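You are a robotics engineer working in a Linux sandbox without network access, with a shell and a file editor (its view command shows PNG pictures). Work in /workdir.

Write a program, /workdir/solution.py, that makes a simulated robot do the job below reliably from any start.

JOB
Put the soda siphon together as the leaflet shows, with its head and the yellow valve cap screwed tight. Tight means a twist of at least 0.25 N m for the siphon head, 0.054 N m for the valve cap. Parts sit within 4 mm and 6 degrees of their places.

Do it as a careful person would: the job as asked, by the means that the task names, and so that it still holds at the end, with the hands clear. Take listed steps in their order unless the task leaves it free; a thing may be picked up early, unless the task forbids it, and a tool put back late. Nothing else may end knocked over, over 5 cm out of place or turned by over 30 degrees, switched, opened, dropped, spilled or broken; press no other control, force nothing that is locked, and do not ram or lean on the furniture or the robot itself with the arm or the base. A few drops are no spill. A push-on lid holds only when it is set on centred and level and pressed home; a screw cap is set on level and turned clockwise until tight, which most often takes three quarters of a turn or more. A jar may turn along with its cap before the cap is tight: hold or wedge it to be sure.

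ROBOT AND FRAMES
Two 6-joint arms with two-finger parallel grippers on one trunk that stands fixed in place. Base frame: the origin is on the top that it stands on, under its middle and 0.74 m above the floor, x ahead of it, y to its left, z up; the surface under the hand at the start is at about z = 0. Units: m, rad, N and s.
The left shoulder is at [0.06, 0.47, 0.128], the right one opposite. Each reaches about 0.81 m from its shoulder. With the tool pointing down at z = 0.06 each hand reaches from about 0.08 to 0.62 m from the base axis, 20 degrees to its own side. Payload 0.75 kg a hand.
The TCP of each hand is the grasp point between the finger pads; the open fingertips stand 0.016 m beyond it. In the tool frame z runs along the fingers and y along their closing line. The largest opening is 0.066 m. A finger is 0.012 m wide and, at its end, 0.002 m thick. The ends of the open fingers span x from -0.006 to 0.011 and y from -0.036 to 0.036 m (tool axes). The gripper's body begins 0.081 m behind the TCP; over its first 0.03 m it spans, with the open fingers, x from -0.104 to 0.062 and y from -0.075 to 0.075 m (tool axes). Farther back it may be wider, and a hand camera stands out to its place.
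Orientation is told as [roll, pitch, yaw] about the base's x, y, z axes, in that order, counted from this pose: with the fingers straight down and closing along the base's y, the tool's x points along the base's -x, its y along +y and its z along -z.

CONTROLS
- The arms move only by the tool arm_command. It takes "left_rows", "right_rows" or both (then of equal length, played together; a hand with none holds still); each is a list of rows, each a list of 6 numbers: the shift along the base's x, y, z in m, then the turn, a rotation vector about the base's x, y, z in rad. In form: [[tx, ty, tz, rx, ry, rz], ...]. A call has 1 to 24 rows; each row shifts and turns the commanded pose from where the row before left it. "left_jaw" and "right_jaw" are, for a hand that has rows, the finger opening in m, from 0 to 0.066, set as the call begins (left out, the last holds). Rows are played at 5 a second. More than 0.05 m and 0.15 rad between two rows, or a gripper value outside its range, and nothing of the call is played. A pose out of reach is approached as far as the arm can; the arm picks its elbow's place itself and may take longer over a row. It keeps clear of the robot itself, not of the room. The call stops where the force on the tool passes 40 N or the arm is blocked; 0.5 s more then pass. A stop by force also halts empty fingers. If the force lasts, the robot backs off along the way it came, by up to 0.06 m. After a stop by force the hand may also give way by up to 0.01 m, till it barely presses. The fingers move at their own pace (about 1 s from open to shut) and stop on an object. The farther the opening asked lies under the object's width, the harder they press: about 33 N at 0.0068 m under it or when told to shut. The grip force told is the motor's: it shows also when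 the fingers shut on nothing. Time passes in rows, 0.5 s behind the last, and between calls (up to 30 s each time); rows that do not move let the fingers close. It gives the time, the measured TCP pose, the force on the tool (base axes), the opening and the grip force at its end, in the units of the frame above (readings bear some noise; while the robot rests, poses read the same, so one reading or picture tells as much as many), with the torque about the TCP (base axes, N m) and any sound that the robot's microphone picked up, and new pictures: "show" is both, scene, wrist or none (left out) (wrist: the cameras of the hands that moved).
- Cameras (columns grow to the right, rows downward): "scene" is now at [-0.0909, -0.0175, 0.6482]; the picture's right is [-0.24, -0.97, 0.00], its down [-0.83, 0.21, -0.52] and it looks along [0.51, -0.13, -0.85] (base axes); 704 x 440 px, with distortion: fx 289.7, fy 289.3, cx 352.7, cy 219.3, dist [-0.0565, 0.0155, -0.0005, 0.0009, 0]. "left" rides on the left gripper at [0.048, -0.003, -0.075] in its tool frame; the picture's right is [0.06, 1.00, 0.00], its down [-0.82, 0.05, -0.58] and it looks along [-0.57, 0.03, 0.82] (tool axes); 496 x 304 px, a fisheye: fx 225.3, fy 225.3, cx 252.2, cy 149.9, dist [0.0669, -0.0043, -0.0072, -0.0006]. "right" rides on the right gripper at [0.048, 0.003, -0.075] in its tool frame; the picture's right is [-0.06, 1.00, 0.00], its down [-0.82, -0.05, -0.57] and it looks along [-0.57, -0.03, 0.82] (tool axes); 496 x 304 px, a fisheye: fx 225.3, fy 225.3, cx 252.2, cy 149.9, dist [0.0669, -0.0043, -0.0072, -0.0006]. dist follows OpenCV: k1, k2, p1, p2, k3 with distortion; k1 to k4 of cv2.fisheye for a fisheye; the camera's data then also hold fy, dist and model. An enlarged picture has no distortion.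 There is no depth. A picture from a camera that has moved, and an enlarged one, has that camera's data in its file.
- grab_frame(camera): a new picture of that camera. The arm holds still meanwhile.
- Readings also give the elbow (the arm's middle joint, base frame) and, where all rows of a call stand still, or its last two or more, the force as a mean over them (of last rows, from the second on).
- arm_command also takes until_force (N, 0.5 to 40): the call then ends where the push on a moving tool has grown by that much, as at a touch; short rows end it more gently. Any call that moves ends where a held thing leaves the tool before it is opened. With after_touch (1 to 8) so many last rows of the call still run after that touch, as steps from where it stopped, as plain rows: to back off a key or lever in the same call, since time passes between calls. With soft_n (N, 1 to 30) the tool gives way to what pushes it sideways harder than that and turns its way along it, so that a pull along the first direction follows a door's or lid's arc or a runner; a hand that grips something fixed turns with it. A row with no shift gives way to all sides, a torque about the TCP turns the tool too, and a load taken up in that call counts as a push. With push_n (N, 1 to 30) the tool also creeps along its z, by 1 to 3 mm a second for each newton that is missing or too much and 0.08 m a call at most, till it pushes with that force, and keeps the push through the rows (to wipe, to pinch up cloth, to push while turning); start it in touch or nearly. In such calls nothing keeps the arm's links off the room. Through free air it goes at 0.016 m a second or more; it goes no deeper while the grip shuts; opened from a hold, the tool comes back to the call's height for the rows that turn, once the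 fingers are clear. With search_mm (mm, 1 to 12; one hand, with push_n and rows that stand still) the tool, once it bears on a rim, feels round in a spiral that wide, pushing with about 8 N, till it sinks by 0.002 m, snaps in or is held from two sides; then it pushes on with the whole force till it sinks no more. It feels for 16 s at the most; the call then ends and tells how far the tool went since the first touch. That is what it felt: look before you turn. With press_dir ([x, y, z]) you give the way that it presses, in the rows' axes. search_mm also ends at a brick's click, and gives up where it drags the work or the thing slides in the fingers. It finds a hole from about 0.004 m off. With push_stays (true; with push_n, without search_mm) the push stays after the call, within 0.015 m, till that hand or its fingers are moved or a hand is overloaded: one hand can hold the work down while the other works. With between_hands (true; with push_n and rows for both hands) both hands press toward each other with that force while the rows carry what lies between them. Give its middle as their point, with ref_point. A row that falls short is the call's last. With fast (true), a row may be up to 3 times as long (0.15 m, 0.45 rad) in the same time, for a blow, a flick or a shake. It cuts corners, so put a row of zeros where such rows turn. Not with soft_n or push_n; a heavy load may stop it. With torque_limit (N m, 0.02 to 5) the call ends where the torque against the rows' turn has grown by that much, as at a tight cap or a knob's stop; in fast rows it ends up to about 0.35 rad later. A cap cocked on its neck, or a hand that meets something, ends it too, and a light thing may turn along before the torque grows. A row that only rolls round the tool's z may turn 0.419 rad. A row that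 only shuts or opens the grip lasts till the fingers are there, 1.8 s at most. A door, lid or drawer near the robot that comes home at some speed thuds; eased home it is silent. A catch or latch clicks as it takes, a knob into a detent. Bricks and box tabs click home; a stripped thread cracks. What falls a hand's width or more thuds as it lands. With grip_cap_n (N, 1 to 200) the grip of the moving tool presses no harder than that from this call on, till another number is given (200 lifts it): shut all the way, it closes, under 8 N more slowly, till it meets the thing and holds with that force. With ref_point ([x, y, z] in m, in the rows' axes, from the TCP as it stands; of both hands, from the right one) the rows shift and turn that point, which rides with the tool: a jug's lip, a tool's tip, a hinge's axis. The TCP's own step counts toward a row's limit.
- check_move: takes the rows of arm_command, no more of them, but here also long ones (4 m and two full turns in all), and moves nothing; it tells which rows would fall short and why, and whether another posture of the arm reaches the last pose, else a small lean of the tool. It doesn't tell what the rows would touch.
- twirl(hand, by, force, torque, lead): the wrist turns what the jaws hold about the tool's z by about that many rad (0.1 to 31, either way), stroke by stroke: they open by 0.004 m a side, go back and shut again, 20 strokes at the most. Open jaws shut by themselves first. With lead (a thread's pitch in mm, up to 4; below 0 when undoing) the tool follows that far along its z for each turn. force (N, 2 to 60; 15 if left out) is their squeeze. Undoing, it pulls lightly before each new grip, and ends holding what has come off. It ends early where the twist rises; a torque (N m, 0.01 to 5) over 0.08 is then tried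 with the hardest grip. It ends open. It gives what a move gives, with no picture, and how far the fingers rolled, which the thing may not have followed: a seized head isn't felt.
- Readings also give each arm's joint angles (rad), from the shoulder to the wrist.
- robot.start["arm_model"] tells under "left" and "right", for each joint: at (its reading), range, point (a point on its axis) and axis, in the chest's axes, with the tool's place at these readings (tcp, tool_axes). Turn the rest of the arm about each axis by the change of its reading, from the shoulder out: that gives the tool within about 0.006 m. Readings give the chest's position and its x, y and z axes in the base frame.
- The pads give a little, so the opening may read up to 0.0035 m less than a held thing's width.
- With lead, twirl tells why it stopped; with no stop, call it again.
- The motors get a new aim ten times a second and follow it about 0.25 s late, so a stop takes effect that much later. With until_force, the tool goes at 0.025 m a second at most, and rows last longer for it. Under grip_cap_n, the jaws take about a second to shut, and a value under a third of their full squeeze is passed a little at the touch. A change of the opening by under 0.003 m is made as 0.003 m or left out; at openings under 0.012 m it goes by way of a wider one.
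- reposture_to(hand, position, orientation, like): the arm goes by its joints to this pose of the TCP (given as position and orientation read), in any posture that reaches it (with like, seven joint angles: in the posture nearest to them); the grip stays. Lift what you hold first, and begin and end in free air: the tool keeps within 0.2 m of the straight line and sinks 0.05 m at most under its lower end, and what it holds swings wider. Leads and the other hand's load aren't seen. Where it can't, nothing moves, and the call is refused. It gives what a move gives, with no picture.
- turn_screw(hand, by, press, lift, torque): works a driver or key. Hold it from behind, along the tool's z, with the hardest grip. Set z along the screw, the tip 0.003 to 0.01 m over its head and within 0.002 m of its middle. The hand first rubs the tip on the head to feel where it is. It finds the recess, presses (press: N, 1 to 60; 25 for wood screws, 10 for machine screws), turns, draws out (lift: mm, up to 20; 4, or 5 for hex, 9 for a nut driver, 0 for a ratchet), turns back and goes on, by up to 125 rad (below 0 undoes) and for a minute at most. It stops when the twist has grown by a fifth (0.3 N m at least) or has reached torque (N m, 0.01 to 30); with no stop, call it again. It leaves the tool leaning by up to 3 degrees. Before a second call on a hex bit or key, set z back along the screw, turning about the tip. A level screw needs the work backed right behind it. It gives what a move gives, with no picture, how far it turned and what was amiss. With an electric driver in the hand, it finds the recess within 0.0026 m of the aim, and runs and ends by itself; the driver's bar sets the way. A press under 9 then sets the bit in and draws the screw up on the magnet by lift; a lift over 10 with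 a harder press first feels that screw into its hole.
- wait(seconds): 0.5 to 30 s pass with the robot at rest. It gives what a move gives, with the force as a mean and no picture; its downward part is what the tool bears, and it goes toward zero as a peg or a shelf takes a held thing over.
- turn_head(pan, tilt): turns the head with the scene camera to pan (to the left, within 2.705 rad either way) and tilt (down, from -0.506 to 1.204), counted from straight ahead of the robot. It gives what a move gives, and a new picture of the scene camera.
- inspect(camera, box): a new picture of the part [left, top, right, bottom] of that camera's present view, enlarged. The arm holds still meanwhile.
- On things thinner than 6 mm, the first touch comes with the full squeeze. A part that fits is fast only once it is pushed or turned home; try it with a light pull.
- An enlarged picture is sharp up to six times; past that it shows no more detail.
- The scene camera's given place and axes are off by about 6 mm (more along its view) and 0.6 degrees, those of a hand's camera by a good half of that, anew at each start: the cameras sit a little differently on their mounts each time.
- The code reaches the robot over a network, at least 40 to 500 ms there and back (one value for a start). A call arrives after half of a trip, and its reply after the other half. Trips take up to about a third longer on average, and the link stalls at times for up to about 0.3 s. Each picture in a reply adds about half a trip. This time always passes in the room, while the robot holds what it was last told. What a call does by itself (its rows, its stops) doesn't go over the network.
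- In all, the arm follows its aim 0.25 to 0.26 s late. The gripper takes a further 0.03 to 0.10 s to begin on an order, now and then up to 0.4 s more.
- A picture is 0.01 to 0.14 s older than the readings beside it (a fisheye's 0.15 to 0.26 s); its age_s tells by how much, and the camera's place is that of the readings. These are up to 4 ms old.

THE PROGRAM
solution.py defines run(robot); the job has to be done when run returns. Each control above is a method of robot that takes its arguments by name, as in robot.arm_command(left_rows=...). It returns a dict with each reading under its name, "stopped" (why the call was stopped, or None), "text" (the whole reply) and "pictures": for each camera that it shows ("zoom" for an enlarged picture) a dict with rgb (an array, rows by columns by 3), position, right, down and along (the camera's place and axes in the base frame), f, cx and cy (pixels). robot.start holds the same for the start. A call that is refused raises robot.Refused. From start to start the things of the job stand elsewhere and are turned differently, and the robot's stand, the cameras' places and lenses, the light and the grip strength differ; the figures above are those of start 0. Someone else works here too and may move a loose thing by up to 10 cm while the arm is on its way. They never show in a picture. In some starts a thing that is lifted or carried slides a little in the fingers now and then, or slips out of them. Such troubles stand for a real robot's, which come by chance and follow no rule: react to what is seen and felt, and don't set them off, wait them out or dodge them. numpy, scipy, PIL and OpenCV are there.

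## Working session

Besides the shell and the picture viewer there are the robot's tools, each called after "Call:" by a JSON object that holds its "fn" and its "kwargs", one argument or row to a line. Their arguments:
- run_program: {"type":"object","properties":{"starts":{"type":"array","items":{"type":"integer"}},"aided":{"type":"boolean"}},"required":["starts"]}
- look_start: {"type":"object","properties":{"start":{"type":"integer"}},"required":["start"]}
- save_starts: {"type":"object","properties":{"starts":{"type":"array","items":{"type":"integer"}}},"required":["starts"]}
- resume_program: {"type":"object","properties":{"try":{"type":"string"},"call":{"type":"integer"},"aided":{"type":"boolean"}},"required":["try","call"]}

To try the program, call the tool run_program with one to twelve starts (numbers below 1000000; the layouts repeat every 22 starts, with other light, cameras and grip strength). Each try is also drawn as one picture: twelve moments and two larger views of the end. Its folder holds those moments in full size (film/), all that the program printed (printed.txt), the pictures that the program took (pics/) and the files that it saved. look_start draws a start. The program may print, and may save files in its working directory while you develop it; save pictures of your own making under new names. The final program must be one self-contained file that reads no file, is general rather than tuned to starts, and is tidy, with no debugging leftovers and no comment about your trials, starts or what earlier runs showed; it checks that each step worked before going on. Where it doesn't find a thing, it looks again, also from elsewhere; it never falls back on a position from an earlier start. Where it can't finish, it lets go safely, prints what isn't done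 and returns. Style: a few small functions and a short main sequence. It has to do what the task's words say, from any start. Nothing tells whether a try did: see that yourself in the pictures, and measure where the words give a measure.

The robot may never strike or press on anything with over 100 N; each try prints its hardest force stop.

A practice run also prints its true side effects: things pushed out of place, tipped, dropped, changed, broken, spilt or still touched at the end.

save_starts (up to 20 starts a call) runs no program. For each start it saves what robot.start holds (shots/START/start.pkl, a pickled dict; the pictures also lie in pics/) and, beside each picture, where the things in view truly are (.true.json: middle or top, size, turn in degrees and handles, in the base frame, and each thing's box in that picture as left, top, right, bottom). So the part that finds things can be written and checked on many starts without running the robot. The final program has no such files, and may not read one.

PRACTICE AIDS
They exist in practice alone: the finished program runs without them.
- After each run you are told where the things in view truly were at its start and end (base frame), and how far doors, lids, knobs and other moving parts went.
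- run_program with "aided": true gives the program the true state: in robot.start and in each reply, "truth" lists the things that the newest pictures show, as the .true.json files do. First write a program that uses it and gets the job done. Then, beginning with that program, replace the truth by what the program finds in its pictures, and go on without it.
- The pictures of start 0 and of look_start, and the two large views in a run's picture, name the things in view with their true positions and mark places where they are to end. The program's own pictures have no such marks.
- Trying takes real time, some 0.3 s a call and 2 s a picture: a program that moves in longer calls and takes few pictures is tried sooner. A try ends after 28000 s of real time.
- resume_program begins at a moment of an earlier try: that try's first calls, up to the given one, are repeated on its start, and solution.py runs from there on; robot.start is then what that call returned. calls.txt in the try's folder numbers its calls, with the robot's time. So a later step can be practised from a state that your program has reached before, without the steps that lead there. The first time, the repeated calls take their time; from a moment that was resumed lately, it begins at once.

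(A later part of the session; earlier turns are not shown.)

```bash
cd /workdir && cat src/e_job.py
```

```text
# ---------------------------------------------------------------- taking and placing

TILTS = -0.7, -0.45, -0.2, 0., 0.25, 0.5, 0.75, 0.95  # the tilts of the tool that the table allows
SIDEWAYS = 1.2, 1.4, 1.6, -1.2, -1.4, -1.6, -1.8  # tilts of the tool against the axis of a part that lies
DETOUR = 18  # the cost of putting a part down and taking it anew

# A way to take a part: the tool's pose in the part's frame, the height at which it holds the part,
# and whether the part can go on to its seat like that.
Grip = namedtuple('Grip', 'cost arm pose hold proper')


def grip_pose(part, hold, axes):
    """The tool's pose in the part's frame."""
    return Pose(axes, hold*Z - axes @ part.pad)


def backed(pose, distance):
    return pose.moved(distance*(0.2*Z - pose.z))


def seat_of(part, below):
    """Where a part's origin belongs, on the axis of a thing below it."""
    return below.pose((part.seat - below.level)*Z)


def rise(part):
    return part.pose.p[2] - part.seat


def overreach(cell, places):
    """By how much a bottle at these places would be too far for the right hand to work on its top."""
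    return norm((places - cell.right.shoulder)[..., :2]) - 0.435


def can_turn(cell, arm, part, grip):
    """Whether an arm can screw a part on with that grip."""
    return part.pitch > 0 and arm is cell.right and grip.z[2] < -0.985 and overreach(cell, cell.bottle.pose.p) < 0.003


def placing(cell, arm, part, below, grip):
    """The best way round to hold a part over its seat: its cost, and the part's pose on the seat."""
    seats, obstacles = [Pose(rotation(spin*Z), seat_of(part, below)) for spin in SPINS], cell.obstacles(arm, [part], False)
    costs = sum(cell.awkward(arm.bare(part.width), [seat.moved(lift*Z) @ grip for seat in seats], obstacles)
                for lift in (last_lift(part, grip(part.pad)[2]) + 0.005, part.entry + 0.015))
    if can_turn(cell, arm, part, grip):
        costs += [2*abs(arm.solve(seat @ grip)[5] + STROKE) for seat in seats]
    return costs.min(), seats[costs.argmin()]


def last_lift(part, hold):
    """The height over its seat at which a part is let go: more, where the fingers are under the face that it sits on."""
    return part.lifts[-1] if hold > -0.005 else 0.016 - hold


def proper_grips(cell, arm, part, below):
    """Grips with which a part can go on to its seat; with nothing named below it, grips to work it where it is."""
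    upright = part.up[2] > 0.9
    hold, tilts = (part.hold, part.tilts) if part.up[2] > 0.5 else (part.flank, SIDEWAYS)
    for rank, tilt in enumerate(tilts[:1 if part.pitch and not below else None]):
        grips, cost = [grip_pose(part, hold, tool_axes(spin, tilt)) for spin in SPINS], 0.3*rank
        if below and not can_turn(cell, arm, part, grips[0]):
            cost += placing(cell, arm, part, below, grips[0])[0] + (20*upright if part.pitch else 6*(arm is cell.right))
        for spin, grip in zip(SPINS, grips):
            at_lever = 32*np.sin(spin)**4 + 2*np.sin(spin)**2 if hold == part.hold and not part.shape.round else 0
            if upright or part.pose.R[2] @ grip.z < -0.55:
                yield Grip(cost + at_lever, arm, grip, hold, True)


def makeshift_grips(arm, part):
    """Grips from above that serve to move a part to a free place, and to turn it to one of its resting tilts."""
    uprights = np.array([tool_axes(0, tilt)[2] for tilt in TILTS])
    for (rank, hold), spin, tilt, lean in product(enumerate(part.holds), SPINS, TILTS, (0, -0.3, 0.3)):
        axes = part.pose.R.T @ tool_axes(spin, tilt) @ rotation(lean*X)
        missing, skew = part.unrest(uprights @ axes[2]).min(), abs(axes[2, 1])
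        span = np.max(np.minimum(np.abs(part.shape.corners - [0, hold]), 0.035) @ [np.sqrt(abs(1 - skew**2)), skew])
        cost = DETOUR*(1 + part.detours) + rank + 20*missing + 10*skew**2 + 1000*max(span - part.opening/2 + 0.002, 0)
        yield Grip(cost, arm, grip_pose(part, hold, axes), hold, False)


def rated(cell, part, grips):
    """One arm's grips, each lifted clear of what the part rests on, and with the cost of getting there added."""
    arm, floor, poses, costs = grips[0].arm, part.pose.p[2] - part.depth(part.pose.R[2]), [], []
    for grip in grips:
        pose = part.pose @ grip.pose
        lift = max(floor + 0.0015 + abs(pose.R[2, 1])*part.opening/2 - pose(FINGER[:4]*MM)[:, 2].min(), 0)
        snagged = sum(squeeze(norm(pose.p - snag.p)/0.04 + norm((pose.R - snag.R).ravel()), 1, 1) for snag in cell.snags)
        poses.append(pose.moved(lift*Z))
        costs.append(grip.cost + 30*pose.R[2, 1]**2 + 800*lift + 30*snagged)
    obstacles = cell.obstacles(arm, [part], with_other=part is cell.bottle)
    costs += sum(cell.awkward(arm.bare(part.opening), [backed(pose, back) for pose in poses], obstacles) for back in (0, .03, .06))
    return [grip._replace(cost=cost, pose=part.pose.inv() @ pose) for grip, cost, pose in zip(grips, costs, poses)]


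def choose_grip(cell, arms, part, below=None):
    """The best proper grip for any of these arms, unless a loose part is so hard to take that a makeshift one pays."""
    proper = [grips for arm in arms if (grips := [*proper_grips(cell, arm, part, below)])]
    least = min((grip.cost for grips in proper for grip in grips), default=0)
    options = [grip._replace(cost=grip.cost - least) for grips in proper for grip in rated(cell, part, grips)]
    if part.holds and part.is_loose() and all(grip.cost > DETOUR for grip in options):
        options += [grip for arm in arms for grip in rated(cell, part, [*makeshift_grips(arm, part)])]
    return min(options, key=lambda grip: grip.cost)


def look(cell, cameras, thing, points, radius):
    """Looks for a thing where it is expected and, failing that, all around there."""
    if not any(cell.observe(cameras, [thing], points, radius, afresh) for afresh in (False, True)):
        raise Setback(f'the {thing.name} is not where it was seen')


def look_at(cell, arm, part):
    points = part.pose(np.outer([part.held, min(part.shape.height - 0.015, part.held + 0.045)], Z))
    look(cell, [arm.camera], part, points, min(part.shape.radius + 0.014, 0.033))


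def grasp(cell, part, grip):
    """Closes in on a part under the hand's camera and takes hold of it. A grip that fails is remembered as a snag."""
    arm, part.held = grip.arm, grip.hold
    cell.snags.append(part.pose @ grip.pose)
    arm.jaws(part.opening)
    cell.travel(arm, backed(part.pose @ grip.pose, 0.065 if part.pose.p[2] < 0.25 else 0.028))
    for back, step in ((0.025, 7*MM), (0., 3*MM), (0., 3*MM)):
        look_at(cell, arm, part)
        if arm.glide(backed(part.pose @ grip.pose, back), step=step, give=6*MM + step) > 0.01:
            raise Setback(f'the hand does not get to the {part.name}')
    clamp(arm, part, 0.84*part.width if grip.hold == part.hold else EMPTY)
    cell.snags.pop()


def clamp(arm, part, least):
    arm.jaws(0., grip_cap_n=part.force)
    if arm.width < least:
        raise Setback(f'the fingers missed the {part.name}')


def let_go(arm, part, distance):
    arm.jaws(min(OPEN, arm.width + 0.019))
    arm.load, part.squash = None, np.eye(3)
    arm.move(backed(arm.pose, distance))


def fetch(cell, part, below):
    """Lifts a part from where it is; gives the arm that has it."""
    if part.parent in cell.arms:
        return part.parent
    grip = choose_grip(cell, cell.arms, part, below)
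    if part.is_loose() and (part.pitch or grip.cost > 10) and make_room(cell, part):
        grip = choose_grip(cell, cell.arms, part, below)
    if grip.cost > 150:
        cell.dead_ends += 1
        raise Setback(f'no hand can get at the {part.name}')
    arm, depth = grip.arm, part.entry - rise(part) if part.parent else part.sunk + part.depth(Z)
    cell.park(cell.other(arm))
    grasp(cell, part, grip)
    part.put(part.pose, arm)
    if part.name == 'sealing ring':
        part.squash = np.eye(3) - min(1 - (arm.width + 0.0004)/0.035, 0.2)*np.outer(part.local.R[1], part.local.R[1])
    arm.load, part.sunk, part.handled = part, -1., True
    if arm.glide(arm.pose.moved((max(depth, 0) + 0.015)*Z), step=5*MM, give=0.015) > 0.007:
        raise Setback(f'the {part.name} does not come up')
    seen = attempt(look_at, cell, arm, part)
    if not grip.proper:
        put_down(cell, arm)
    if not (seen and grip.proper):
        raise Setback(f'the {part.name} has to be taken anew')
    return arm


def put_down(cell, arm):
    """Lowers the part in the hand onto a free place till it touches, as near to a resting tilt as the hand allows:
    the first time close by, after that toward the other arm."""
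    part, grip, obstacles = arm.load, arm.load.local.inv(), cell.obstacles(arm)
    rests = [Pose(R, part.depth(R[2])*Z) for R in (tool_axes(0, tilt) @ part.local.R for tilt in np.arange(-1.2, 1.2, 0.03))]
    rest = min(rests, key=lambda pose: part.unrest(pose.z[2]) - 100*min(*placed(pose @ grip, HAND_BALLS) @ [0, 0, 1, -1], 0))
    places = np.repeat([*product(np.arange(0.1, 0.4, 0.04), np.arange(-0.32, 0.33, 0.04), [0])], 18, axis=0)
    poses = [Pose(rotation(spin*Z), place) @ rest @ grip for place, spin in zip(places, np.resize(SPINS[::2], len(places)))]
    costs = sum(cell.awkward(arm, [pose.moved(lift*Z) for pose in poses], obstacles) for lift in (0.015, 0.06))
    costs += 30*squeeze(gaps(np.c_[places, 0*costs], cell.clutter([part])), 0.13, 2)
    costs += 15*norm(places - cell.other(arm).shoulder) if part.detours else 3*norm(places - part.pose.p)
    part.detours += 1
    cell.travel(arm, poses[costs.argmin()].moved(0.06*Z))
    arm.glide(poses[costs.argmin()].moved(-0.006*Z), step=4*MM, give=6*MM)
    part.put(None)
    let_go(arm, part, 0.05)


def watch(cell, arm, hand, tilt):
    """Sets an arm's camera to look at the bottle's neck from the side, clear of the other hand at that pose."""
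    other = cell.other(arm)
    obstacles = np.vstack([cell.obstacles(arm), other.balls(other.solve(hand)[None])[0]])
    poses = [Pose(tool_axes(spin, tilt), cell.bottle.pose.p + 0.28*Z) for spin in SPINS]
    poses = [pose.moved(-0.12*unit(pose.z*[1, 1, 0])) for pose in poses]
    arm.jaws(OPEN)
    cell.travel(arm, poses[np.argmin(cell.awkward(arm, poses, obstacles) + [0.3*abs(pose.z @ hand.z - 0.5) for pose in poses])])
    look(cell, [arm.camera], cell.bottle, cell.bottle.pose([0.2*Z]), 0.05)


def look_around(cell, part, below):
    """Looks from all sides at a held part and at where it is to go in."""
    mouth = seat_of(part, below) + (part.entry - part.depth(Z))*Z
    for afresh in False, True:
        seen = cell.observe(cell.cameras, [cell.bottle, part], [mouth - 0.015*Z, mouth + 0.025*Z], 0.035, afresh)
        if part in seen and seen & {below, cell.bottle} or rise(part) < part.entry:
            return
    raise Setback(f'the cameras do not show the {part.name} over the {below.name}')


def lined_up(cell, part, below, lift):
    """The tool's pose for a held part at lift over its seat."""
    return part.upright(seat_of(part, below if part.entry - lift < 0.03 else cell.bottle) + lift*Z) @ part.local.inv()


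def check_way_up(cell, part):
    """Tells from above which way up a part is held: as it lay, its two ends may have looked alike."""
    flipped = part.pose @ Pose(rotation(np.pi*X), part.shape.height*Z)
    if view := cell.scene.zoom(part.pose([0*Z]), 0.04):
        same, other = (search(view, cell.subject(cell.scene, part).at(pose), 3*MM, 0.04) for pose in (part.pose, flipped))
        if other.score > SURE and richer(same, other) is other:
            part.put(flipped, part.parent)
            part.held = part.shape.height - part.held


def set_on(cell, arm, part, below):
    """Carries the held part to the bottle and lowers it into its place, watched by the other hand's camera."""
    grip, last = part.local.inv(), last_lift(part, part.held)
    seat = placing(cell, arm, part, below, grip)[1]
    cell.travel(arm, seat.moved((part.entry + (0.016 if part.pitch else 0.03))*Z) @ grip)
    watch(cell, cell.other(arm), seat @ grip, -1.9 if part.pitch else 0.7)
    look_at(cell, arm, part)
    look_around(cell, part, below)
    arm.move(lined_up(cell, part, below, part.entry + 0.012))
    look_around(cell, part, below)
    for lift in (part.entry + 0.006, *part.lifts[:-1], last, last, last):
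        step = (3 if part.entry - lift < 0.02 or part.pitch else 6)*MM
        arm.glide(lined_up(cell, part, below, lift), part.local(-min(part.entry, lift)*Z), step, 3*MM + step)
        look_around(cell, part, below)
        if rise(part) < min(last + 0.007, part.entry - 0.0015):
            return
    if part.up[2] < 0.9:
        check_way_up(cell, part)
    raise Setback(f'the {part.name} does not go down into its place')


def expect_seated(cell, part, below):
    part.up, part.squash = Z, np.eye(3)
    part.put(part.upright(seat_of(part, below)), cell.bottle)


def shows_on_bottle(cell, part):
    looks = (cell.observe(cell.cameras, [cell.bottle], part.pose([0*Z]), 0.04, afresh) for afresh in (False, True))
    return any(part in seen and rise(part) > -0.0026 for seen in looks)


def is_seated(cell, part):
    error = part.pose - part.upright(seat_of(part, cell.bottle))
    return norm(error[:3]*[1, 1, 1.4]) < 0.0036 and norm(error[3:]) < 0.08


def stack(cell, part, below):
    arm = fetch(cell, part, below)
    set_on(cell, arm, part, below)
    expect_seated(cell, part, below)
    let_go(arm, part, 0.04)


# ---------------------------------------------------------------- screwing

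STROKE = 2.8


def hold_bottle(cell, shift=0*Z):
    """Takes the bottle's neck in the left hand, in a way that also suits after that shift."""
    grips = [*proper_grips(cell, cell.left, cell.bottle, None)]
    for way in shift, -shift:
        cell.shift_bottle(way)
        grips = rated(cell, cell.bottle, grips)
    grasp(cell, cell.bottle, min(grips, key=lambda grip: grip.cost))


def make_room(cell, part):
    """If need be, carries the bottle to a free place close by where a hand can get at a loose part or else where
    the right hand can work on the bottle's top; gives whether it did."""
    bottle, arm = cell.bottle, cell.left
    shifts = np.array(sorted(product(*[np.linspace(-0.15, 0.15, 61)]*2, [0]), key=norm))
    places, loose = bottle.pose.p + shifts, cell.clutter([thing for thing in cell.things if thing is bottle or thing.parent])
    fault = overreach(cell, places) if part.parent else 0.133 - norm((places - part.pose.p)[:, :2])
    room = [gaps(np.c_[places - back*shifts + 0.03*Z, 0*fault + 0.046], loose) for back in (0, 0.5)]
    costs = 30*np.maximum(fault + 0.012, 0) + 6*norm(shifts) + (places[:, 0] < 0.125) + (room[0] < 0.02) + 3*(np.minimum(*room) < 0)
    shift = shifts[costs.argmin()]
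    if fault[0] < 0 or not shift.any():
        return False
    cell.park(cell.right)
    hold_bottle(cell, shift)
    start = arm.pose
    arm.glide(start.moved(0.01*Z), give=0.03)
    arm.glide(start.moved(0.01*Z + shift), step=5*MM, give=0.03)
    arm.glide(start.moved(shift - 0.001*Z))
    cell.shift_bottle(shift)
    let_go(arm, bottle, 0.06)
    return True


def wind_back(arm, part):
    """Lets go of a threaded part, turns the hand back as far as it can, over a lever if there is one, and grips anew."""
    start = Pose(rotation(arc(arm.pose.z, -Z)) @ arm.pose.R, part.pose.p + (part.hold + part.pad[2])*Z)
    angles = np.linspace(arm.q[5] + STROKE, -1, 70)
    angle = next(a for a in angles if part.shape.round or abs(part.pose.R[:, 0] @ start.R @ rotation(-a*Z) @ Y) < 0.5)
    goal = start @ Pose(rotation(-angle*Z))
    arm.jaws(min(OPEN, part.width + 0.018))
    if not part.shape.round:
        arm.move(start.moved(0.052*Z), 0.012)
    arm.roll(-angle, 0.125)
    if not part.shape.round:
        arm.move(goal.moved(0.008*Z), 0.012)
    arm.glide(goal)
    clamp(arm, part, 0.84*part.width)


def twist(arm):
    return arm.reply[arm.side + '_wrist_torque'][2]


def pull_tight(arm, part):
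    """Goes on turning in small steps; gives whether the twist came up to the part's torque."""
    twists = [0, 0, 0]
    while len(twists) < 27 and arm.aim[5] < STROKE + 0.15 and np.mean(twists[-3:]) < part.torque:
        arm.drive([arm.aim + np.r_[np.zeros(5), 0.007 + 0.04*part.torque]]*2)
        twists.append(twist(arm))
    return np.mean(twists[-3:]) >= part.torque


def stroke(arm, part):
    """Turns a threaded part as far as the wrist goes; gives whether it got tight."""
    while (angle := min(STROKE - arm.aim[5], 1.9)) > 0.01:
        free = arm.roll(angle, 0.08, part.pitch*angle/(2*np.pi), torque_limit=0.03 + 0.3*part.torque)
        if arm.width < 0.84*part.width:
            raise Setback(f'the fingers slipped off the {part.name}')
        if (not free or twist(arm) > 0.11 + 0.3*part.torque) and pull_tight(arm, part):
            return True
    return False


def tighten(cell, arm, part, below):
    for count in range(10):
        if count or norm(arc(arm.pose.z, -Z)) > 0.06:
            wind_back(arm, part)
        angle, height, held = arm.q[5], rise(part), arm.pose.inv() @ part.pose
        tight = stroke(arm, part)
        height = 0 if tight else max(height - part.pitch*(arm.q[5] - angle)/(2*np.pi), 0)
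        cell.shift_bottle((arm.pose(held.p) - seat_of(part, below))*[1, 1, 0])
        part.put(part.at(arm.pose @ held).upright(seat_of(part, below) + height*Z), cell.bottle)
        if tight:
            return
    raise Setback(f'the {part.name} does not get tight')


def start_thread(cell, part, below):
    """Sets a threaded part on its thread; gives whether the hand still holds it and can turn it."""
    arm = fetch(cell, part, below)
    ready = can_turn(cell, arm, part, part.local.inv())
    set_on(cell, arm, part, below)
    arm.load, part.up = None, Z
    part.put(part.pose, cell.bottle)
    if not ready:
        let_go(arm, part, 0.05)
    return ready


def screw(cell, part, below):
    arm = cell.right
    if part.parent is cell.bottle or not start_thread(cell, part, below):
        make_room(cell, part)
        cell.park(cell.left)
        grasp(cell, part, choose_grip(cell, [arm], part))
    hold_bottle(cell)
    tighten(cell, arm, part, below)
    let_go(arm, part, 0.02 if part.shape.round else 0.055)
    let_go(cell.left, cell.bottle, 0.07)


# ---------------------------------------------------------------- finding things, and getting over setbacks

def attempt(action, cell, *arguments):
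    """Does something; gives whether it went through."""
    try:
        action(cell, *arguments)
        return True
    except (Setback, cell.robot.Refused) as setback:
        print(f'Setback: {setback}.')
        return False


def get_ready(cell):
    for arm in cell.arms:
        arm.move(Pose(DOWN, arm.pose.p - 0.03*X + 0.03*np.sign(arm.shoulder[1])*Y), 0.02)
        cell.park(arm)
        arm.calibrate()


def back_off(cell):
    """Gets both hands clear of everything; a part that is still held stays in the hand."""
    reply = cell.robot.wait(seconds=2)
    for arm in cell.right, cell.left:
        arm.read(reply)
        if (part := arm.load) and arm.width < EMPTY:
            arm.load, over_bottle = None, norm((part.pose.p - cell.bottle.pose.p)[:2]) < 0.08
            expect_seated(cell, part, cell.bottle)
            if not over_bottle:
                part.put(None)
        if arm.load:
            arm.glide(arm.pose.moved(np.clip(part.seat + part.entry + 0.012 - part.pose.p[2], 0, part.entry + 0.012)*Z), step=6*MM)
        elif gaps(np.r_[arm.pose.p, 0][None], cell.obstacles(arm))[0] < 0.012:
            arm.jaws(OPEN)
            arm.move(backed(arm.pose, 0.04))
    for arm in cell.arms:
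        cell.park(arm)


def clear_hands(cell):
    back_off(cell)
    for arm in cell.arms:
        if arm.load:
            put_down(cell, arm)
            cell.park(arm)


def seek(cell, thing):
    for arm, spin in product(cell.arms, (0, 1.5, -1.5)):
        if not arm.load:
            arm.jaws(OPEN)
            cell.travel(arm, Pose(tool_axes(spin, 0), [0.15, 0.55*arm.shoulder[1], 0.3]))
            found = cell.locate(arm.camera, thing)
            cell.park(arm)
            if found:
                return
    cell.dead_ends += 1
    raise Setback(f'the {thing.name} is nowhere to be seen')


def find(cell, thing):
    """Looks for a thing on the table with the scene camera; gives whether it was found."""
    stayed = thing.pose and cell.observe([cell.scene], [thing], thing.pose([thing.mark[0]*Z]), 2*thing.mark[1], True)
    return stayed or cell.locate(cell.scene, thing)


def find_on_bottle(cell, part, below):
    """Looks from two sides whether a part is on the bottle, however it is turned there; if not, it counts as lost."""
    for arm, tilt in (cell.left, -1.9), (cell.right, 0.7):
        expect_seated(cell, part, below)
        if not part.shape.round and (view := cell.scene.zoom(part.pose([0.04*Z]), 0.07)):
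            trials = [scatter(view, part.at(part.pose.moved(0.003*Z, spin*Z)), 0.01, 0, 4, 2) for spin in SPINS]
            part.put(part.at(max(sum(trials, []), key=lambda trial: trial[0])[1]).upright(part.pose.p), cell.bottle)
        watch(cell, arm, cell.other(arm).pose, tilt)
        shown = shows_on_bottle(cell, part)
        cell.park(arm)
        if shown:
            return
    part.put(None)


def survey(cell, part, below):
    """Starts over: finds everything anew and frees the hands, unless the part is well held and has had but few misses."""
    held = part.parent in cell.arms and part.parent.width > EMPTY
    part.misses = part.misses + 1 if held else 0
    (clear_hands if held and (part.misses > 3 or not attempt(look_at, cell, part.parent, part)) else back_off)(cell)
    if not find(cell, cell.bottle):
        seek(cell, cell.bottle)
    if part.parent is cell.bottle:
        find_on_bottle(cell, part, below)
    for thing in sorted(cell.things[1:], key=lambda thing: -thing.level - thing.shape.height):
        if not (thing.parent or find(cell, thing)) and thing is part:
            seek(cell, part)
    cell.place_block()


def fit_part(cell, part, below, afresh):
    if afresh or not (cell.bottle.pose and part.pose):
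        survey(cell, part, below)
    if part.pitch:
        screw(cell, part, below)
    elif not (part.parent is cell.bottle and is_seated(cell, part)):
        stack(cell, part, below)
    if not (shows_on_bottle(cell, part) and is_seated(cell, part)):
        raise Setback(f'the {part.name} is not seen in its place')
    part.level, part.fitted, part.tracked = part.seat, True, False


def run(robot):
    cell = Cell(robot)
    bottle, sleeve, ring, tube, head, cap = cell.things
    any(attempt(get_ready, cell) for _ in range(2))
    for part, below in (sleeve, bottle), (ring, sleeve), (tube, ring), (head, bottle), (cap, head):
        if not any(attempt(fit_part, cell, part, below, number > 0) for number in range(10) if cell.dead_ends < 2):
            print('Not fitted:', ', '.join(thing.name for thing in cell.things[1:] if not thing.fitted))
            break
    any(attempt(clear_hands, cell) for _ in range(2))
```

```bash
cd /workdir && cat src/c_arm.py src/b_vision.py
```

```text
# ---------------------------------------------------------------- arms

AXES = np.array([Z, Y, Y, Z, Y, Z])
LINKS = np.array([0*Z, 0.06*X + 0.3*Z, 0.3*Z, 0*Z, 0.2*Z, 0*Z])
LIMITS = np.array([[-3.054, -1.815, 0.035, -3.054, -1.833, -3.054], [3.054, 1.222, 3.107, 3.054, 2.199, 3.054]])
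FINE = np.array([0.3*MM, 0.3*MM, 1*MM, 0.015, 0.015, 0.015])
OPEN, EMPTY = 0.066, 0.004

# The gripper in its tool frame (mm): a finger's y counts from its pad; balls are centre and radius.
FINGER_EDGES = np.array([[(17, 20, -25), (9, 1.55, 16)], [(6, 0, 16), (-1, 0, 16)], [(-1, 0, 16), (-23.3, 6.17, -45)]])
FINGER = np.array([(9, 0, 16), (9, 2, 16), (-1, 0, 16), (-1, 2, 16), (17, 0, -25), (17, 20, -25), (-8, 20, -25),
                   (22, 6, -80), (22, 40, -80), (-30, 6, -80), (-30, 40, -80), (-23.3, 6, -45)])
FINGER_HULLS = Hull(FINGER), Hull(FINGER*[1, -1, 1])
FINGER_BALLS = np.array([(3, 2, 9, 7), (2, 10, -20, 15), (0, 20, -52, 22)])
HAND_HULLS = [Hull([*product(*spans)]) for spans in (((-22, 22), (-75, 75), (-72, -108)), ((-28, 28), (-28, 28), (-81, -230)),
                                                     ((-104, -40), (-23, 23), (-81, -125)), ((35, 62), (-9, 9), (-70, -100)))]
FOREARM_BALLS = np.array([(0, 0, z, 40) for z in (-60, -130, -200)])
HAND_BALLS = np.array([*((0, y, -90, 25) for y in (-58, -20, 20, 58)), (46, 0, -84, 22), (-82, 0, -102, 31), (-45, 0, -102, 28),
                       (0, 0, -125, 38), (0, 0, -170, 42), (0, 0, -210, 45)])


def placed(pose, balls):
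    return np.array([(*pose(np.multiply(centre, MM)), radius*MM) for *centre, radius in balls])


def eased(count):
    """Fractions of a way, for that many rows at full pace, that start and end gently."""
    count = int(1.5*count) + 1
    return (1 - np.cos(np.pi*np.arange(1, count + 1)/count))/2


def lead(q, way):
    """How far ahead of the joints the aim has to be for them to move that way."""
    stretch = max(0., q[1] + 0.4)
    return (way*np.array([2.5, 9 + 14*stretch, 7, 4, 4, 2]) - [0, 6 + 30*stretch, 0, 0, 0, 0])*1e-3


class Arm:
    """One arm. Its soft joints are steered one by one against their friction, and what its camera shows corrects
    its readings. Poses and `joints` are the best guess at the true ones; `q` and `aim` are as read and as told."""

    def __init__(self, robot, side):
        self.robot, self.side = robot, side
        self.shoulder = np.array([0.06, 0.47 if side == 'left' else -0.47, 0.128])
        self.offset, self.q, self.travelled = np.zeros(6), np.zeros(6), 0.
        self.camera, self.mount, self.load = Camera(robot, side, robot.start['pictures'][side], self), Pose(), None
        camera = self.camera.pose
        self.read(robot.start)
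        self.aim, self.mount = self.solve(Pose(DOWN, self.pose.p)), self.pose.inv() @ camera

    @property
    def joints(self):
        return self.q + self.offset

    def frames(self, q):
        """The frames at the far ends of the six links; the last one is the tool's."""
        frames = [Pose(p=self.shoulder)]
        for angle, axis, link in zip(q, AXES, LINKS):
            R = frames[-1].R @ rotation(angle*axis)
            frames.append(Pose(R, frames[-1].p + R @ link))
        return frames[1:]

    def jacobian(self, q, point):
        frames = self.frames(q)
        axes = np.array([frame.R @ axis for frame, axis in zip(frames, AXES)])
        return np.c_[np.cross(axes, point - [self.shoulder, *(frame.p for frame in frames[:5])]), axes].T

    def solve(self, pose):
        """The joint angles for a tool pose; for one out of reach, those of the stretched arm."""
        x, y, z = pose.p - norm(LINKS[4])*pose.z - self.shoulder
        upper, fore, kink = norm(LINKS[1]), norm(LINKS[2]), np.arctan2(LINKS[1, 0], LINKS[1, 2])
        bend = np.arccos(np.clip((x*x + y*y + z*z - upper**2 - fore**2)/(2*upper*fore), -1, 1))
        lean = np.arctan2(np.hypot(x, y), z) - np.arctan2(fore*np.sin(bend), upper + fore*np.cos(bend))
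        W = (rotation(np.arctan2(y, x)*Z) @ rotation((lean + bend)*Y)).T @ pose.R
        return np.array([np.arctan2(y, x), lean - kink, bend + kink, np.arctan2(W[1, 2], W[0, 2]),
                         np.arccos(np.clip(W[2, 2], -1, 1)), np.arctan2(W[2, 1], -W[2, 0])])

    def read(self, reply):
        side = self.side
        tool = Pose(Rotation.from_euler('xyz', reply[side + '_orientation']).as_matrix() @ DOWN, reply[side + '_position'])
        q = np.delete(reply[side + '_joint angles'], 2)*([-1, 1, 1, -1, 1, -1] if side == 'left' else 1)
        weights = np.r_[1, 1, 1, .15, .15, .15]
        J = weights[:, None]*self.jacobian(q, tool.p)
        q = q + np.linalg.solve(J.T @ J + 4e-4*np.eye(6), J.T @ (weights*(tool - self.frames(q)[-1])))
        self.q, self.travelled = q, self.travelled + norm(q - self.q)
        self.reply, self.width = reply, reply[side + '_grip_width']
        self.place()

    def place(self):
        self.pose = self.frames(self.joints)[-1]
        self.camera.pose = self.pose @ self.mount
        if self.load:
            self.load.follow()

    def bare(self, width):
        """A twin with empty fingers at that opening."""
        twin = copy(self)
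        twin.load, twin.width = None, width
        return twin

    def blockers(self):
        fingers = [Body(hull, self.pose @ Pose(p=side*self.width/2*Y)) for hull, side in zip(FINGER_HULLS, (1, -1))]
        return fingers + [Body(hull, self.pose) for hull in HAND_HULLS]

    def balls(self, postures):
        """For each row of joint angles, the balls that cover forearm, hand and load."""
        finger = FINGER_BALLS + [0, self.width/2/MM, 0, 0]
        balls = np.vstack([HAND_BALLS, finger, finger*[1, -1, 1, 1]])*MM
        balls = np.vstack([balls, placed(self.load.local, self.load.balls)]) if self.load else balls
        balls, riders = np.tile(np.vstack([FOREARM_BALLS*MM, balls]), (len(postures), 1, 1)), len(FOREARM_BALLS)
        for joint in range(5, -1, -1):
            turns = Rotation.from_rotvec(np.outer(postures[:, joint], -AXES[joint])).as_matrix()
            moved = balls[:, riders*(joint > 2):, :3]
            moved[:] = (moved + LINKS[joint]) @ turns
        return balls + np.r_[self.shoulder, 0]

    def send(self, aims, **options):
        """Plays joint aims as rows; gives whether all of them were played."""
        poses = [self.frames(self.aim)[-1]]
        for aim in np.clip(aims, *(LIMITS + [[0.02], [-0.02]])):
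            step = self.frames(aim)[-1] - poses[-1]
            count = 1 + int(max(norm(step[:3])/0.04, norm(step[3:])/0.13, *np.abs(aim - self.aim)/0.13))
            poses += [self.frames(q)[-1] for q in np.linspace(self.aim, aim, count + 1)[1:]]
            self.aim = aim
        while rows := [(after - before).tolist() for before, after in zip(poses, poses[1:25])]:
            least, poses = self.width - 0.004 if self.load and not options else -1, poses[24:]
            self.read(self.robot.arm_command(**{self.side + '_rows': rows}, **options))
            astray = poses[1:] and norm(self.frames(self.q)[-1].p - poses[0].p) > 0.035
            if self.reply['stopped'] or self.width < least or astray:
                self.aim = self.q + lead(self.q, 0)
                return False
        return True

    def drive(self, aims):
        if not self.send(aims):
            raise Setback(f'the {self.side} arm was stopped ({self.reply["stopped"] or "it fell short or its load slipped"})')

    def follow(self, path):
        """Moves along a path of joint angles, with the aim so far ahead of each joint as its friction needs."""
        path = np.vstack([self.q, path - self.offset])
        ways = np.clip(np.diff(path, axis=0)*len(path)/0.004, -1, 1)
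        aims = [q + lead(q, way) for q, way in zip(path, [ways[0], *ways])]
        self.drive([*aims, aims[-1], path[-1] + lead(path[-1], 0)])
        self.aim = self.q + lead(self.q, 0)

    def line(self, start, goal, pace):
        """Joint angles along the straight way from joint angles to a tool pose, at pace (m a row)."""
        pose, path = self.frames(start)[-1], [start]
        step = goal - pose
        for share in eased(max(norm(step[:3]), norm(step[3:])/5)/pace):
            path.append(self.solve(pose.moved(share*step[:3], share*step[3:])))
        return np.unwrap(path, axis=0)[1:]

    def move(self, goal, pace=0.008):
        self.follow(self.line(self.joints, goal, pace))

    def nudge(self, change, point, way):
        """One small step of a point; gives the joints' new ways. Shoulder and elbow only turn back where it pays."""
        J, options = self.jacobian(self.joints, point)/FINE[:, None], []
        for used in product([1], [1, 0], [1, 0], [1], [1], [1]):
            step = np.linalg.solve((J*used).T @ (J*used) + 400*np.eye(6), (J*used).T @ (change/FINE))
            options.append((norm(J @ step - change/FINE)**2 + 0.8*np.sum((used*(step*way <= 0))[1:3]), step))
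        step = min(options, key=lambda option: option[0])[1]
        new_way = np.clip(way + step/[4e-3, 1e-6, 1e-6, 4e-3, 4e-3, 4e-3], -1, 1)
        self.drive([self.aim + step + lead(self.q + step, new_way) - lead(self.q, way)])
        return new_way

    def glide(self, goal, point=np.zeros(3), step=3*MM, give=9*MM):
        """Takes a point of the tool frame straight to its place in small, corrected steps.

        Ends early, and eases off, where something holds it back by `give`; gives the distance that is left."""
        along, way, slack = unit(goal(point) - self.pose(point)), np.zeros(6), self.aim - self.q - lead(self.q, 0)
        for count in range(int(1.5*norm(goal(point) - self.pose(point))/step) + 9, -1, -1):
            error = np.r_[goal(point) - self.pose(point), (goal - self.pose)[3:]]
            strain = self.aim - self.q - lead(self.q, way) - slack
            there = norm(error/FINE) < 2.2
            if there or not count or norm(self.jacobian(self.joints, self.pose(point))[:3] @ strain) > give:
                break
            far = max(error[:3] @ along - step/2, 0)
            way = self.nudge(0.6*error + np.r_[along*(min(far, step) - 0.6*far), 0, 0, 0], self.pose(point), way)
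        if way.any():
            self.drive([self.q + lead(self.q, 0) + slack + strain*(1 if there else 0.3)])
        return norm(goal(point) - self.pose(point))

    def roll(self, angle, pace, advance=0., **options):
        """Turns the wrist at pace (rad a row) while the tool goes ahead; gives whether it got all the way."""
        end = self.solve(self.frames(self.aim)[-1] @ Pose(p=advance*Z))
        end[5] = self.aim[5] + angle
        return self.send(np.linspace(self.aim, end, int(abs(angle)/pace) + 2)[1:], **options)

    def jaws(self, opening, **options):
        self.send([self.aim]*(2 + int(abs(opening - self.width)/0.012)), **{self.side + '_jaw': opening}, **options)

    def calibrate(self):
        """Finds how the camera sits on the hand from where it sees the fingers."""
        matches, camera, tool = [], self.camera.pose, self.pose
        for opening in (0.03, OPEN):
            self.jaws(opening)
            edges = FINGER_EDGES + self.width/2/MM*Y
            fingers = Body(Shape(bars=[[(*edge, 0)] for edge in (*edges, *edges*[1, -1, 1])]), tool)
            self.camera.pose = camera
            match = search(self.camera.zoom(tool([0*Z]), 0.048), fingers, 0.012, 0.012)
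            if match.score > SURE:
                matches.append(match._replace(body=fingers))
        for _ in range(2):
            adjust(matches, self.camera, camera, spread(0.004, 0.007))
        self.mount = tool.inv() @ self.camera.pose
        self.place()


# ---------------------------------------------------------------- fitting outlines to pictures

Match = namedtuple('Match', 'view body points pixels normals weights score', defaults=[0.])
NO_MATCH = Match(None, None, (), (), (), ())
SURE, LIKELY = 0.5, 0.4  # the least scores for a thing that is searched for, and for one that is expected
TABLE = np.arange(-0.08, 0.6, 0.003), np.arange(-0.55, 0.55, 0.003)


class View:
    """An enlarged picture, taken by the camera `eye`."""

    def __init__(self, picture, eye):
        self.eye, self.rgb, self.f = eye, picture['rgb'], picture['f']
        self.middle = np.array([picture['cx'], picture['cy']])
        smooth = cv2.GaussianBlur(np.float32(self.rgb), (0, 0), 1.0)
        self.slopes = cv2.Sobel(smooth, -1, 1, 0)/8, cv2.Sobel(smooth, -1, 0, 1)/8
        self.noise = max(0.12, 0.8*np.median(norm(self.slopes[0])))
        self.maps = {shrink: [self.edge_map(angle, shrink) for angle in np.arange(12)*np.pi/12] for shrink in (2, 4)}

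    def distinct(self, gx, gy, nx, ny):
        """The slope across a line with the normal (nx, ny), and how clearly (0 to 1) it makes an edge."""
        across = norm(gx*nx + gy*ny)
        excess = np.maximum(across - 2*norm(gy*nx - gx*ny) - self.noise, 0)
        return across, excess/(excess + 3*self.noise)

    def edge_map(self, angle, shrink):
        """How much each pixel of the shrunk picture stands out as an edge with its normal at that angle."""
        half = [cv2.resize(slope, None, fx=.5, fy=.5, interpolation=cv2.INTER_AREA) for slope in self.slopes]
        clear = self.distinct(*half, np.float32(np.cos(angle)), np.float32(np.sin(angle)))[1]
        clear = cv2.resize(clear, None, fx=2/shrink, fy=2/shrink, interpolation=cv2.INTER_AREA)
        clear = cv2.GaussianBlur(cv2.dilate(clear, np.ones((3, 3)))/2 + clear/2, (0, 0), 0.8)
        return clear - 0.6*cv2.blur(clear, (13, 13))

    def project(self, points):
        local = self.eye.pose.inv()(points)
        return local[..., :2]/np.maximum(local[..., 2:], MM)*self.f + self.middle

    def scale(self, body):
        """The size of a pixel where the body's axis passes the middle of the picture."""
        ray = self.eye.pose.R @ unit(np.r_[np.array(self.rgb.shape[1::-1])/2 - self.middle, self.f])
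        axis = body.pose(np.outer(np.linspace(0, body.shape.height, 9), Z)) - self.eye.pose.p
        return max(axis[np.argmax(unit(axis) @ ray)] @ self.eye.pose.z, 0.03)/self.f

    def outline(self, body, margin=4, gap=5):
        """The visible contour points of a body: in its own frame, in pixels, and their normals in the picture."""
        eye = self.eye.pose.p
        points, tangents = body.contour(body.pose.inv()(eye), 0.7*gap*self.scale(body))
        pixels = self.project(body.pose(points @ body.squash))
        normals = unit(self.project(body.pose((points + 1e-5*tangents) @ body.squash)) - pixels)[:, ::-1]*[1, -1]
        inside = np.all((pixels > margin) & (pixels < np.array(self.rgb.shape[1::-1]) - 1 - margin), axis=1)
        shown = np.flatnonzero(inside & (points[:, 2] >= body.sunk))
        for blocker in body.blockers():
            shown = shown[~blocker.shape.hides((blocker.pose.inv() @ body.pose)(points[shown]), blocker.pose.inv()(eye))]
        shown = shown[np.unique(pixels[shown]//gap @ [1, 1000], return_index=True)[1]]
        return points[shown] @ body.squash, pixels[shown], normals[shown]

    def rates(self, points, normals, pivot):
        """How fast the pixels of points move along their normals as the points shift, and turn about the pivot."""
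        local = self.eye.pose.inv()(points)
        rate = np.c_[normals, -(normals*local[:, :2]).sum(1)/local[:, 2]]*self.f/local[:, 2:] @ self.eye.pose.R.T
        return np.c_[rate, np.cross(points - pivot, rate)]

    def match(self, body, reach):
        """Pairs each visible contour point with the likeliest edge within reach (pixels) along its normal."""
        points, pixels, normals = self.outline(body)
        if not len(points):
            return NO_MATCH
        offsets, rows = np.arange(-reach - .5, reach + .6, .5), np.arange(len(points))
        sideways = np.arange(-3, 3.1, 1.5)[:, None]*(normals[:, ::-1]*[-1, 1])[:, None, None]
        at = np.float32(pixels[:, None, None] + offsets[:, None, None]*normals[:, None, None] + sideways)
        slopes = [cv2.remap(slope, at.reshape(len(at), -1, 2), None, cv2.INTER_LINEAR).reshape(len(at), -1, 5, 3).mean(2)
                  for slope in self.slopes]
        across, clear = self.distinct(*slopes, normals[:, :1, None], normals[:, 1:, None])
        a, b, c = across[:, :-2], across[:, 1:-1], across[:, 2:]
        clear = clear[:, 1:-1]*((b >= a) & (b > c))
        best = np.argmax(clear*np.exp(-(offsets[1:-1]/reach)**2), axis=1)
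        fine = np.clip((a - c)[rows, best]/np.minimum(2*(a - 2*b + c)[rows, best], -1e-6), -1, 1)
        found = pixels + (offsets[1:-1][best] + fine/2)[:, None]*normals
        return Match(self, body, points, found, normals, clear[rows, best])


def misfit(match):
    return ((match.pixels - match.view.project(match.body.pose(match.points)))*match.normals).sum(1)


def adjust(matches, mover, expected, covariance, slack=np.inf):
    """Moves the body or the camera of some matches from around its expected pose till they agree."""
    for _ in range(2):
        normal = np.linalg.inv(covariance)
        pull = normal @ (expected - mover.pose)
        for match in matches:
            error = misfit(match)
            rates = match.view.rates(match.body.pose(match.points), match.normals, mover.pose.p)*(1 if mover is match.body else -1)
            weighted = rates.T*match.weights/(1 + (error/slack)**2)**2/6
            normal, pull = normal + weighted @ rates, pull + weighted @ error
        mover.pose = mover.pose.moved(*np.split(np.linalg.solve(normal, pull), 2))


def fit(view, body, expected, doubt, lean):
    """Draws the body onto the nearest edges and scores that match.

    The score is the share of the contour that lies on an edge, averaged with the share for the way it is least held.
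    Marks are lost for a short contour, the more so in a wide search, and for lying far from the expected pose."""
    grain = max(1, 0.22*MM/view.scale(body))
    for reach in np.round(grain*np.array([6, 4, 3, 2, 2])):
        if (match := view.match(body, reach)) is NO_MATCH:
            return match
        adjust([match], body, expected, body.play(doubt, lean, 2*lean), 0.35*reach)
    hits = (np.abs(misfit(match)) < 1.2*grain) & (match.weights > 0.2)
    rates = view.rates(body.pose(match.points), match.normals, body.pose.p)
    floor = np.linalg.inv(spread(MM, 0.02))*20
    least = np.linalg.eigvals(np.linalg.solve(rates.T @ rates + floor, rates.T*hits @ rates + floor)).real.min()
    away = norm((body.pose(match.points) - expected(match.points)).mean(0))/doubt
    score = (least + hits.mean())/2*min(hits.sum()/(30 + 1500*doubt), 1) - 0.08*away**2
    return match._replace(weights=match.weights*hits, score=score)


def slide(view, pixels, normals, reach, shrink):
    """The shift, of up to reach pixels, at which contour points meet the most edges, and a score for it."""
    k = int(min(reach, 400)/shrink) + 1
    score = np.zeros((2*k + 1, 2*k + 1), np.float32)
    directions = np.int32(np.round(np.arctan2(normals[:, 1], normals[:, 0])*12/np.pi)) % 12
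    for (u, v), direction in zip((np.int32((pixels + 0.5)//shrink) - k).tolist(), directions):
        patch = view.maps[shrink][direction][max(v, 0):max(v + 2*k + 1, 0), max(u, 0):max(u + 2*k + 1, 0)]
        score[max(-v, 0):, max(-u, 0):][:patch.shape[0], :patch.shape[1]] += patch
    v, u = np.unravel_index(score.argmax(), score.shape)
    return np.array([u - k, v - k])*shrink, score.max()/max(len(pixels), 20)


def scatter(view, body, doubt, lean, count, shrink):
    """Tries that many depths and leans of a body, each slid across the view; gives scores and poses, best first."""
    reach = doubt/view.scale(body)
    points, _, normals = view.outline(body, margin=-reach/3, gap=12)
    if len(points) < 8:
        return []
    middle, trials = body.pose(points.mean(0)), []
    for sample in (0.5 + np.outer(np.arange(count), [0.8567, 0.7339, 0.6287, 0.5386])) % 1*2 - 1:
        place = middle + doubt*sample[0]*unit(middle - view.eye.pose.p)
        pose = Pose(rotation(body.pose.R @ (sample[1:]*[1, 1, 0 if body.shape.round else 2])*lean), place) @ body.pose.moved(-middle)
        shift, score = slide(view, view.project(pose(points)), normals, reach, shrink)
        start, end = (unit(np.r_[view.project(place) + s - view.middle, view.f]) @ view.eye.pose.R.T for s in (0, shift))
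        trials.append((score, pose.moved((end - start)*norm(place - view.eye.pose.p))))
    return sorted(trials, key=lambda trial: -trial[0])


def better(*matches):
    return max(matches, key=lambda match: match.score)


def richer(*matches):
    """Of matches for a thing in quite different poses, the one that best accounts for the picture's edges."""
    return max(matches, key=lambda match: match.score*np.count_nonzero(match.weights)**0.5)


def marked(match, height, radius):
    """The match, with no higher a score than its contour earns around the mark at that height."""
    weights = [weight for point, weight in zip(match.points, match.weights) if norm(point - height*Z) < 2*radius]
    return match._replace(score=min(match.score, np.count_nonzero(weights)/max(len(weights), 20)))


def polish(view, body, pose, doubt, lean):
    """Fits the body from the best of some poses close around that one, and again for as long as that gains."""
    best, gain = NO_MATCH, 1.
    while gain > 0.03 and best.score < 0.8 and (near := scatter(view, body.at(pose), doubt/5 + MM, lean/2.5, 40, 2)):
        match = fit(view, body.at(near[0][1]), body.pose, doubt, lean)
        best, gain, pose = better(best, match), match.score - best.score, match.body and match.body.pose
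    return best


def search(view, body, doubt, lean):
    """The best match for the body up to doubt (m) and lean (rad) from where it is expected."""
    best, tried, apart, guide = NO_MATCH, [], np.repeat([0.3*doubt, 0.6*lean], 3), copy(body)
    guide.whole = body.is_built_in()
    trials = [pose for _, pose in scatter(view, guide, doubt, lean, int(8000*doubt) + 10, 4 if doubt > 6*MM else 2)]
    for pose in [*trials[:1], body.pose, *trials[1:30]]:
        if len(tried) < 7 and best.score < 0.75 and all(norm((pose - other)/apart) > 1 for other in tried):
            tried.append(pose)
            best = better(best, polish(view, body, pose, doubt, lean))
    return best


class Camera:
    """One of the robot's cameras, at its best known pose; its parent is the arm that it rides on."""

    def __init__(self, robot, name, picture, parent=None):
        self.robot, self.name, self.lens, self.parent = robot, name, picture, parent
        axes = np.transpose([picture['right'], picture['down'], picture['along']])
        self.pose = Pose(Rotation.from_matrix(axes).as_matrix(), picture['position'])

    def pixels(self, points):
        local, lens = self.pose.inv()(points), self.lens
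        angle = np.arctan2(norm(local[:, :2]), local[:, 2])
        radius = angle if lens['model'] == 'fisheye' else np.tan(np.minimum(angle, 1.2))
        radius = radius*(1 + lens['dist'][0]*radius**2 + lens['dist'][1]*radius**4)
        return unit(local[:, :2])*radius[:, None]*lens['f'] + [lens['cx'], lens['cy']]

    def zoom(self, points, radius):
        """An enlarged view of the balls of that radius around those of the points that are in sight, or None."""
        size, pixels = np.array(self.lens['rgb'].shape[1::-1]), self.pixels(points)
        reach = radius*self.lens['f']/norm(points - self.pose.p)[:, None]
        shown = np.all((pixels > -reach/3) & (pixels < size + reach/3), axis=1)
        if not shown.any():
            return None
        box = np.clip([(pixels - reach)[shown].min(0), (pixels + reach)[shown].max(0)], 0, size)
        return View(self.robot.inspect(camera=self.name, box=np.int32(box).ravel().tolist())['pictures']['zoom'], self)

    def screened(self, point, screens):
        """Whether the line of sight to a point passes through one of the screens (balls)."""
        ray, ways = point - self.pose.p, screens[:, :3] - self.pose.p
        return np.any(norm(ways - np.outer(np.clip(ways @ ray/(ray @ ray), 0, 1), ray)) < screens[:, 3])

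    def patches(self, tint, height, radius):
        """Places at that height where a patch of that size has most of the tint, best first.

        The tint weighs the logarithms of red, green and blue."""
        rgb = self.robot.grab_frame(camera=self.name)['pictures'][self.name]['rgb']
        places, cells = np.stack(np.meshgrid(*TABLE, [height]), axis=-1)[:, :, 0], radius/0.003
        pixels = np.float32(self.pixels(places.reshape(-1, 3))).reshape(len(places), -1, 2)
        plan = cv2.remap(np.log(rgb + 12.) @ tint, pixels, None, cv2.INTER_LINEAR, None, cv2.BORDER_REPLICATE)
        plan = cv2.morphologyEx(plan, cv2.MORPH_TOPHAT, np.ones((int(2.6*cells),)*2))
        rise = cv2.GaussianBlur(plan, (0, 0), 0.7*cells) - cv2.GaussianBlur(plan, (0, 0), 2*cells)
        rise *= np.where((places[..., 0] > 0.25 - height/2) & (places[..., 1] < -0.04), 0.5, 1)  # the leaflet's pictures
        peaks = (rise == cv2.dilate(rise, np.ones((11, 11)))) & (rise > 0.005)
        return places[peaks][np.argsort(-rise[peaks])]
```

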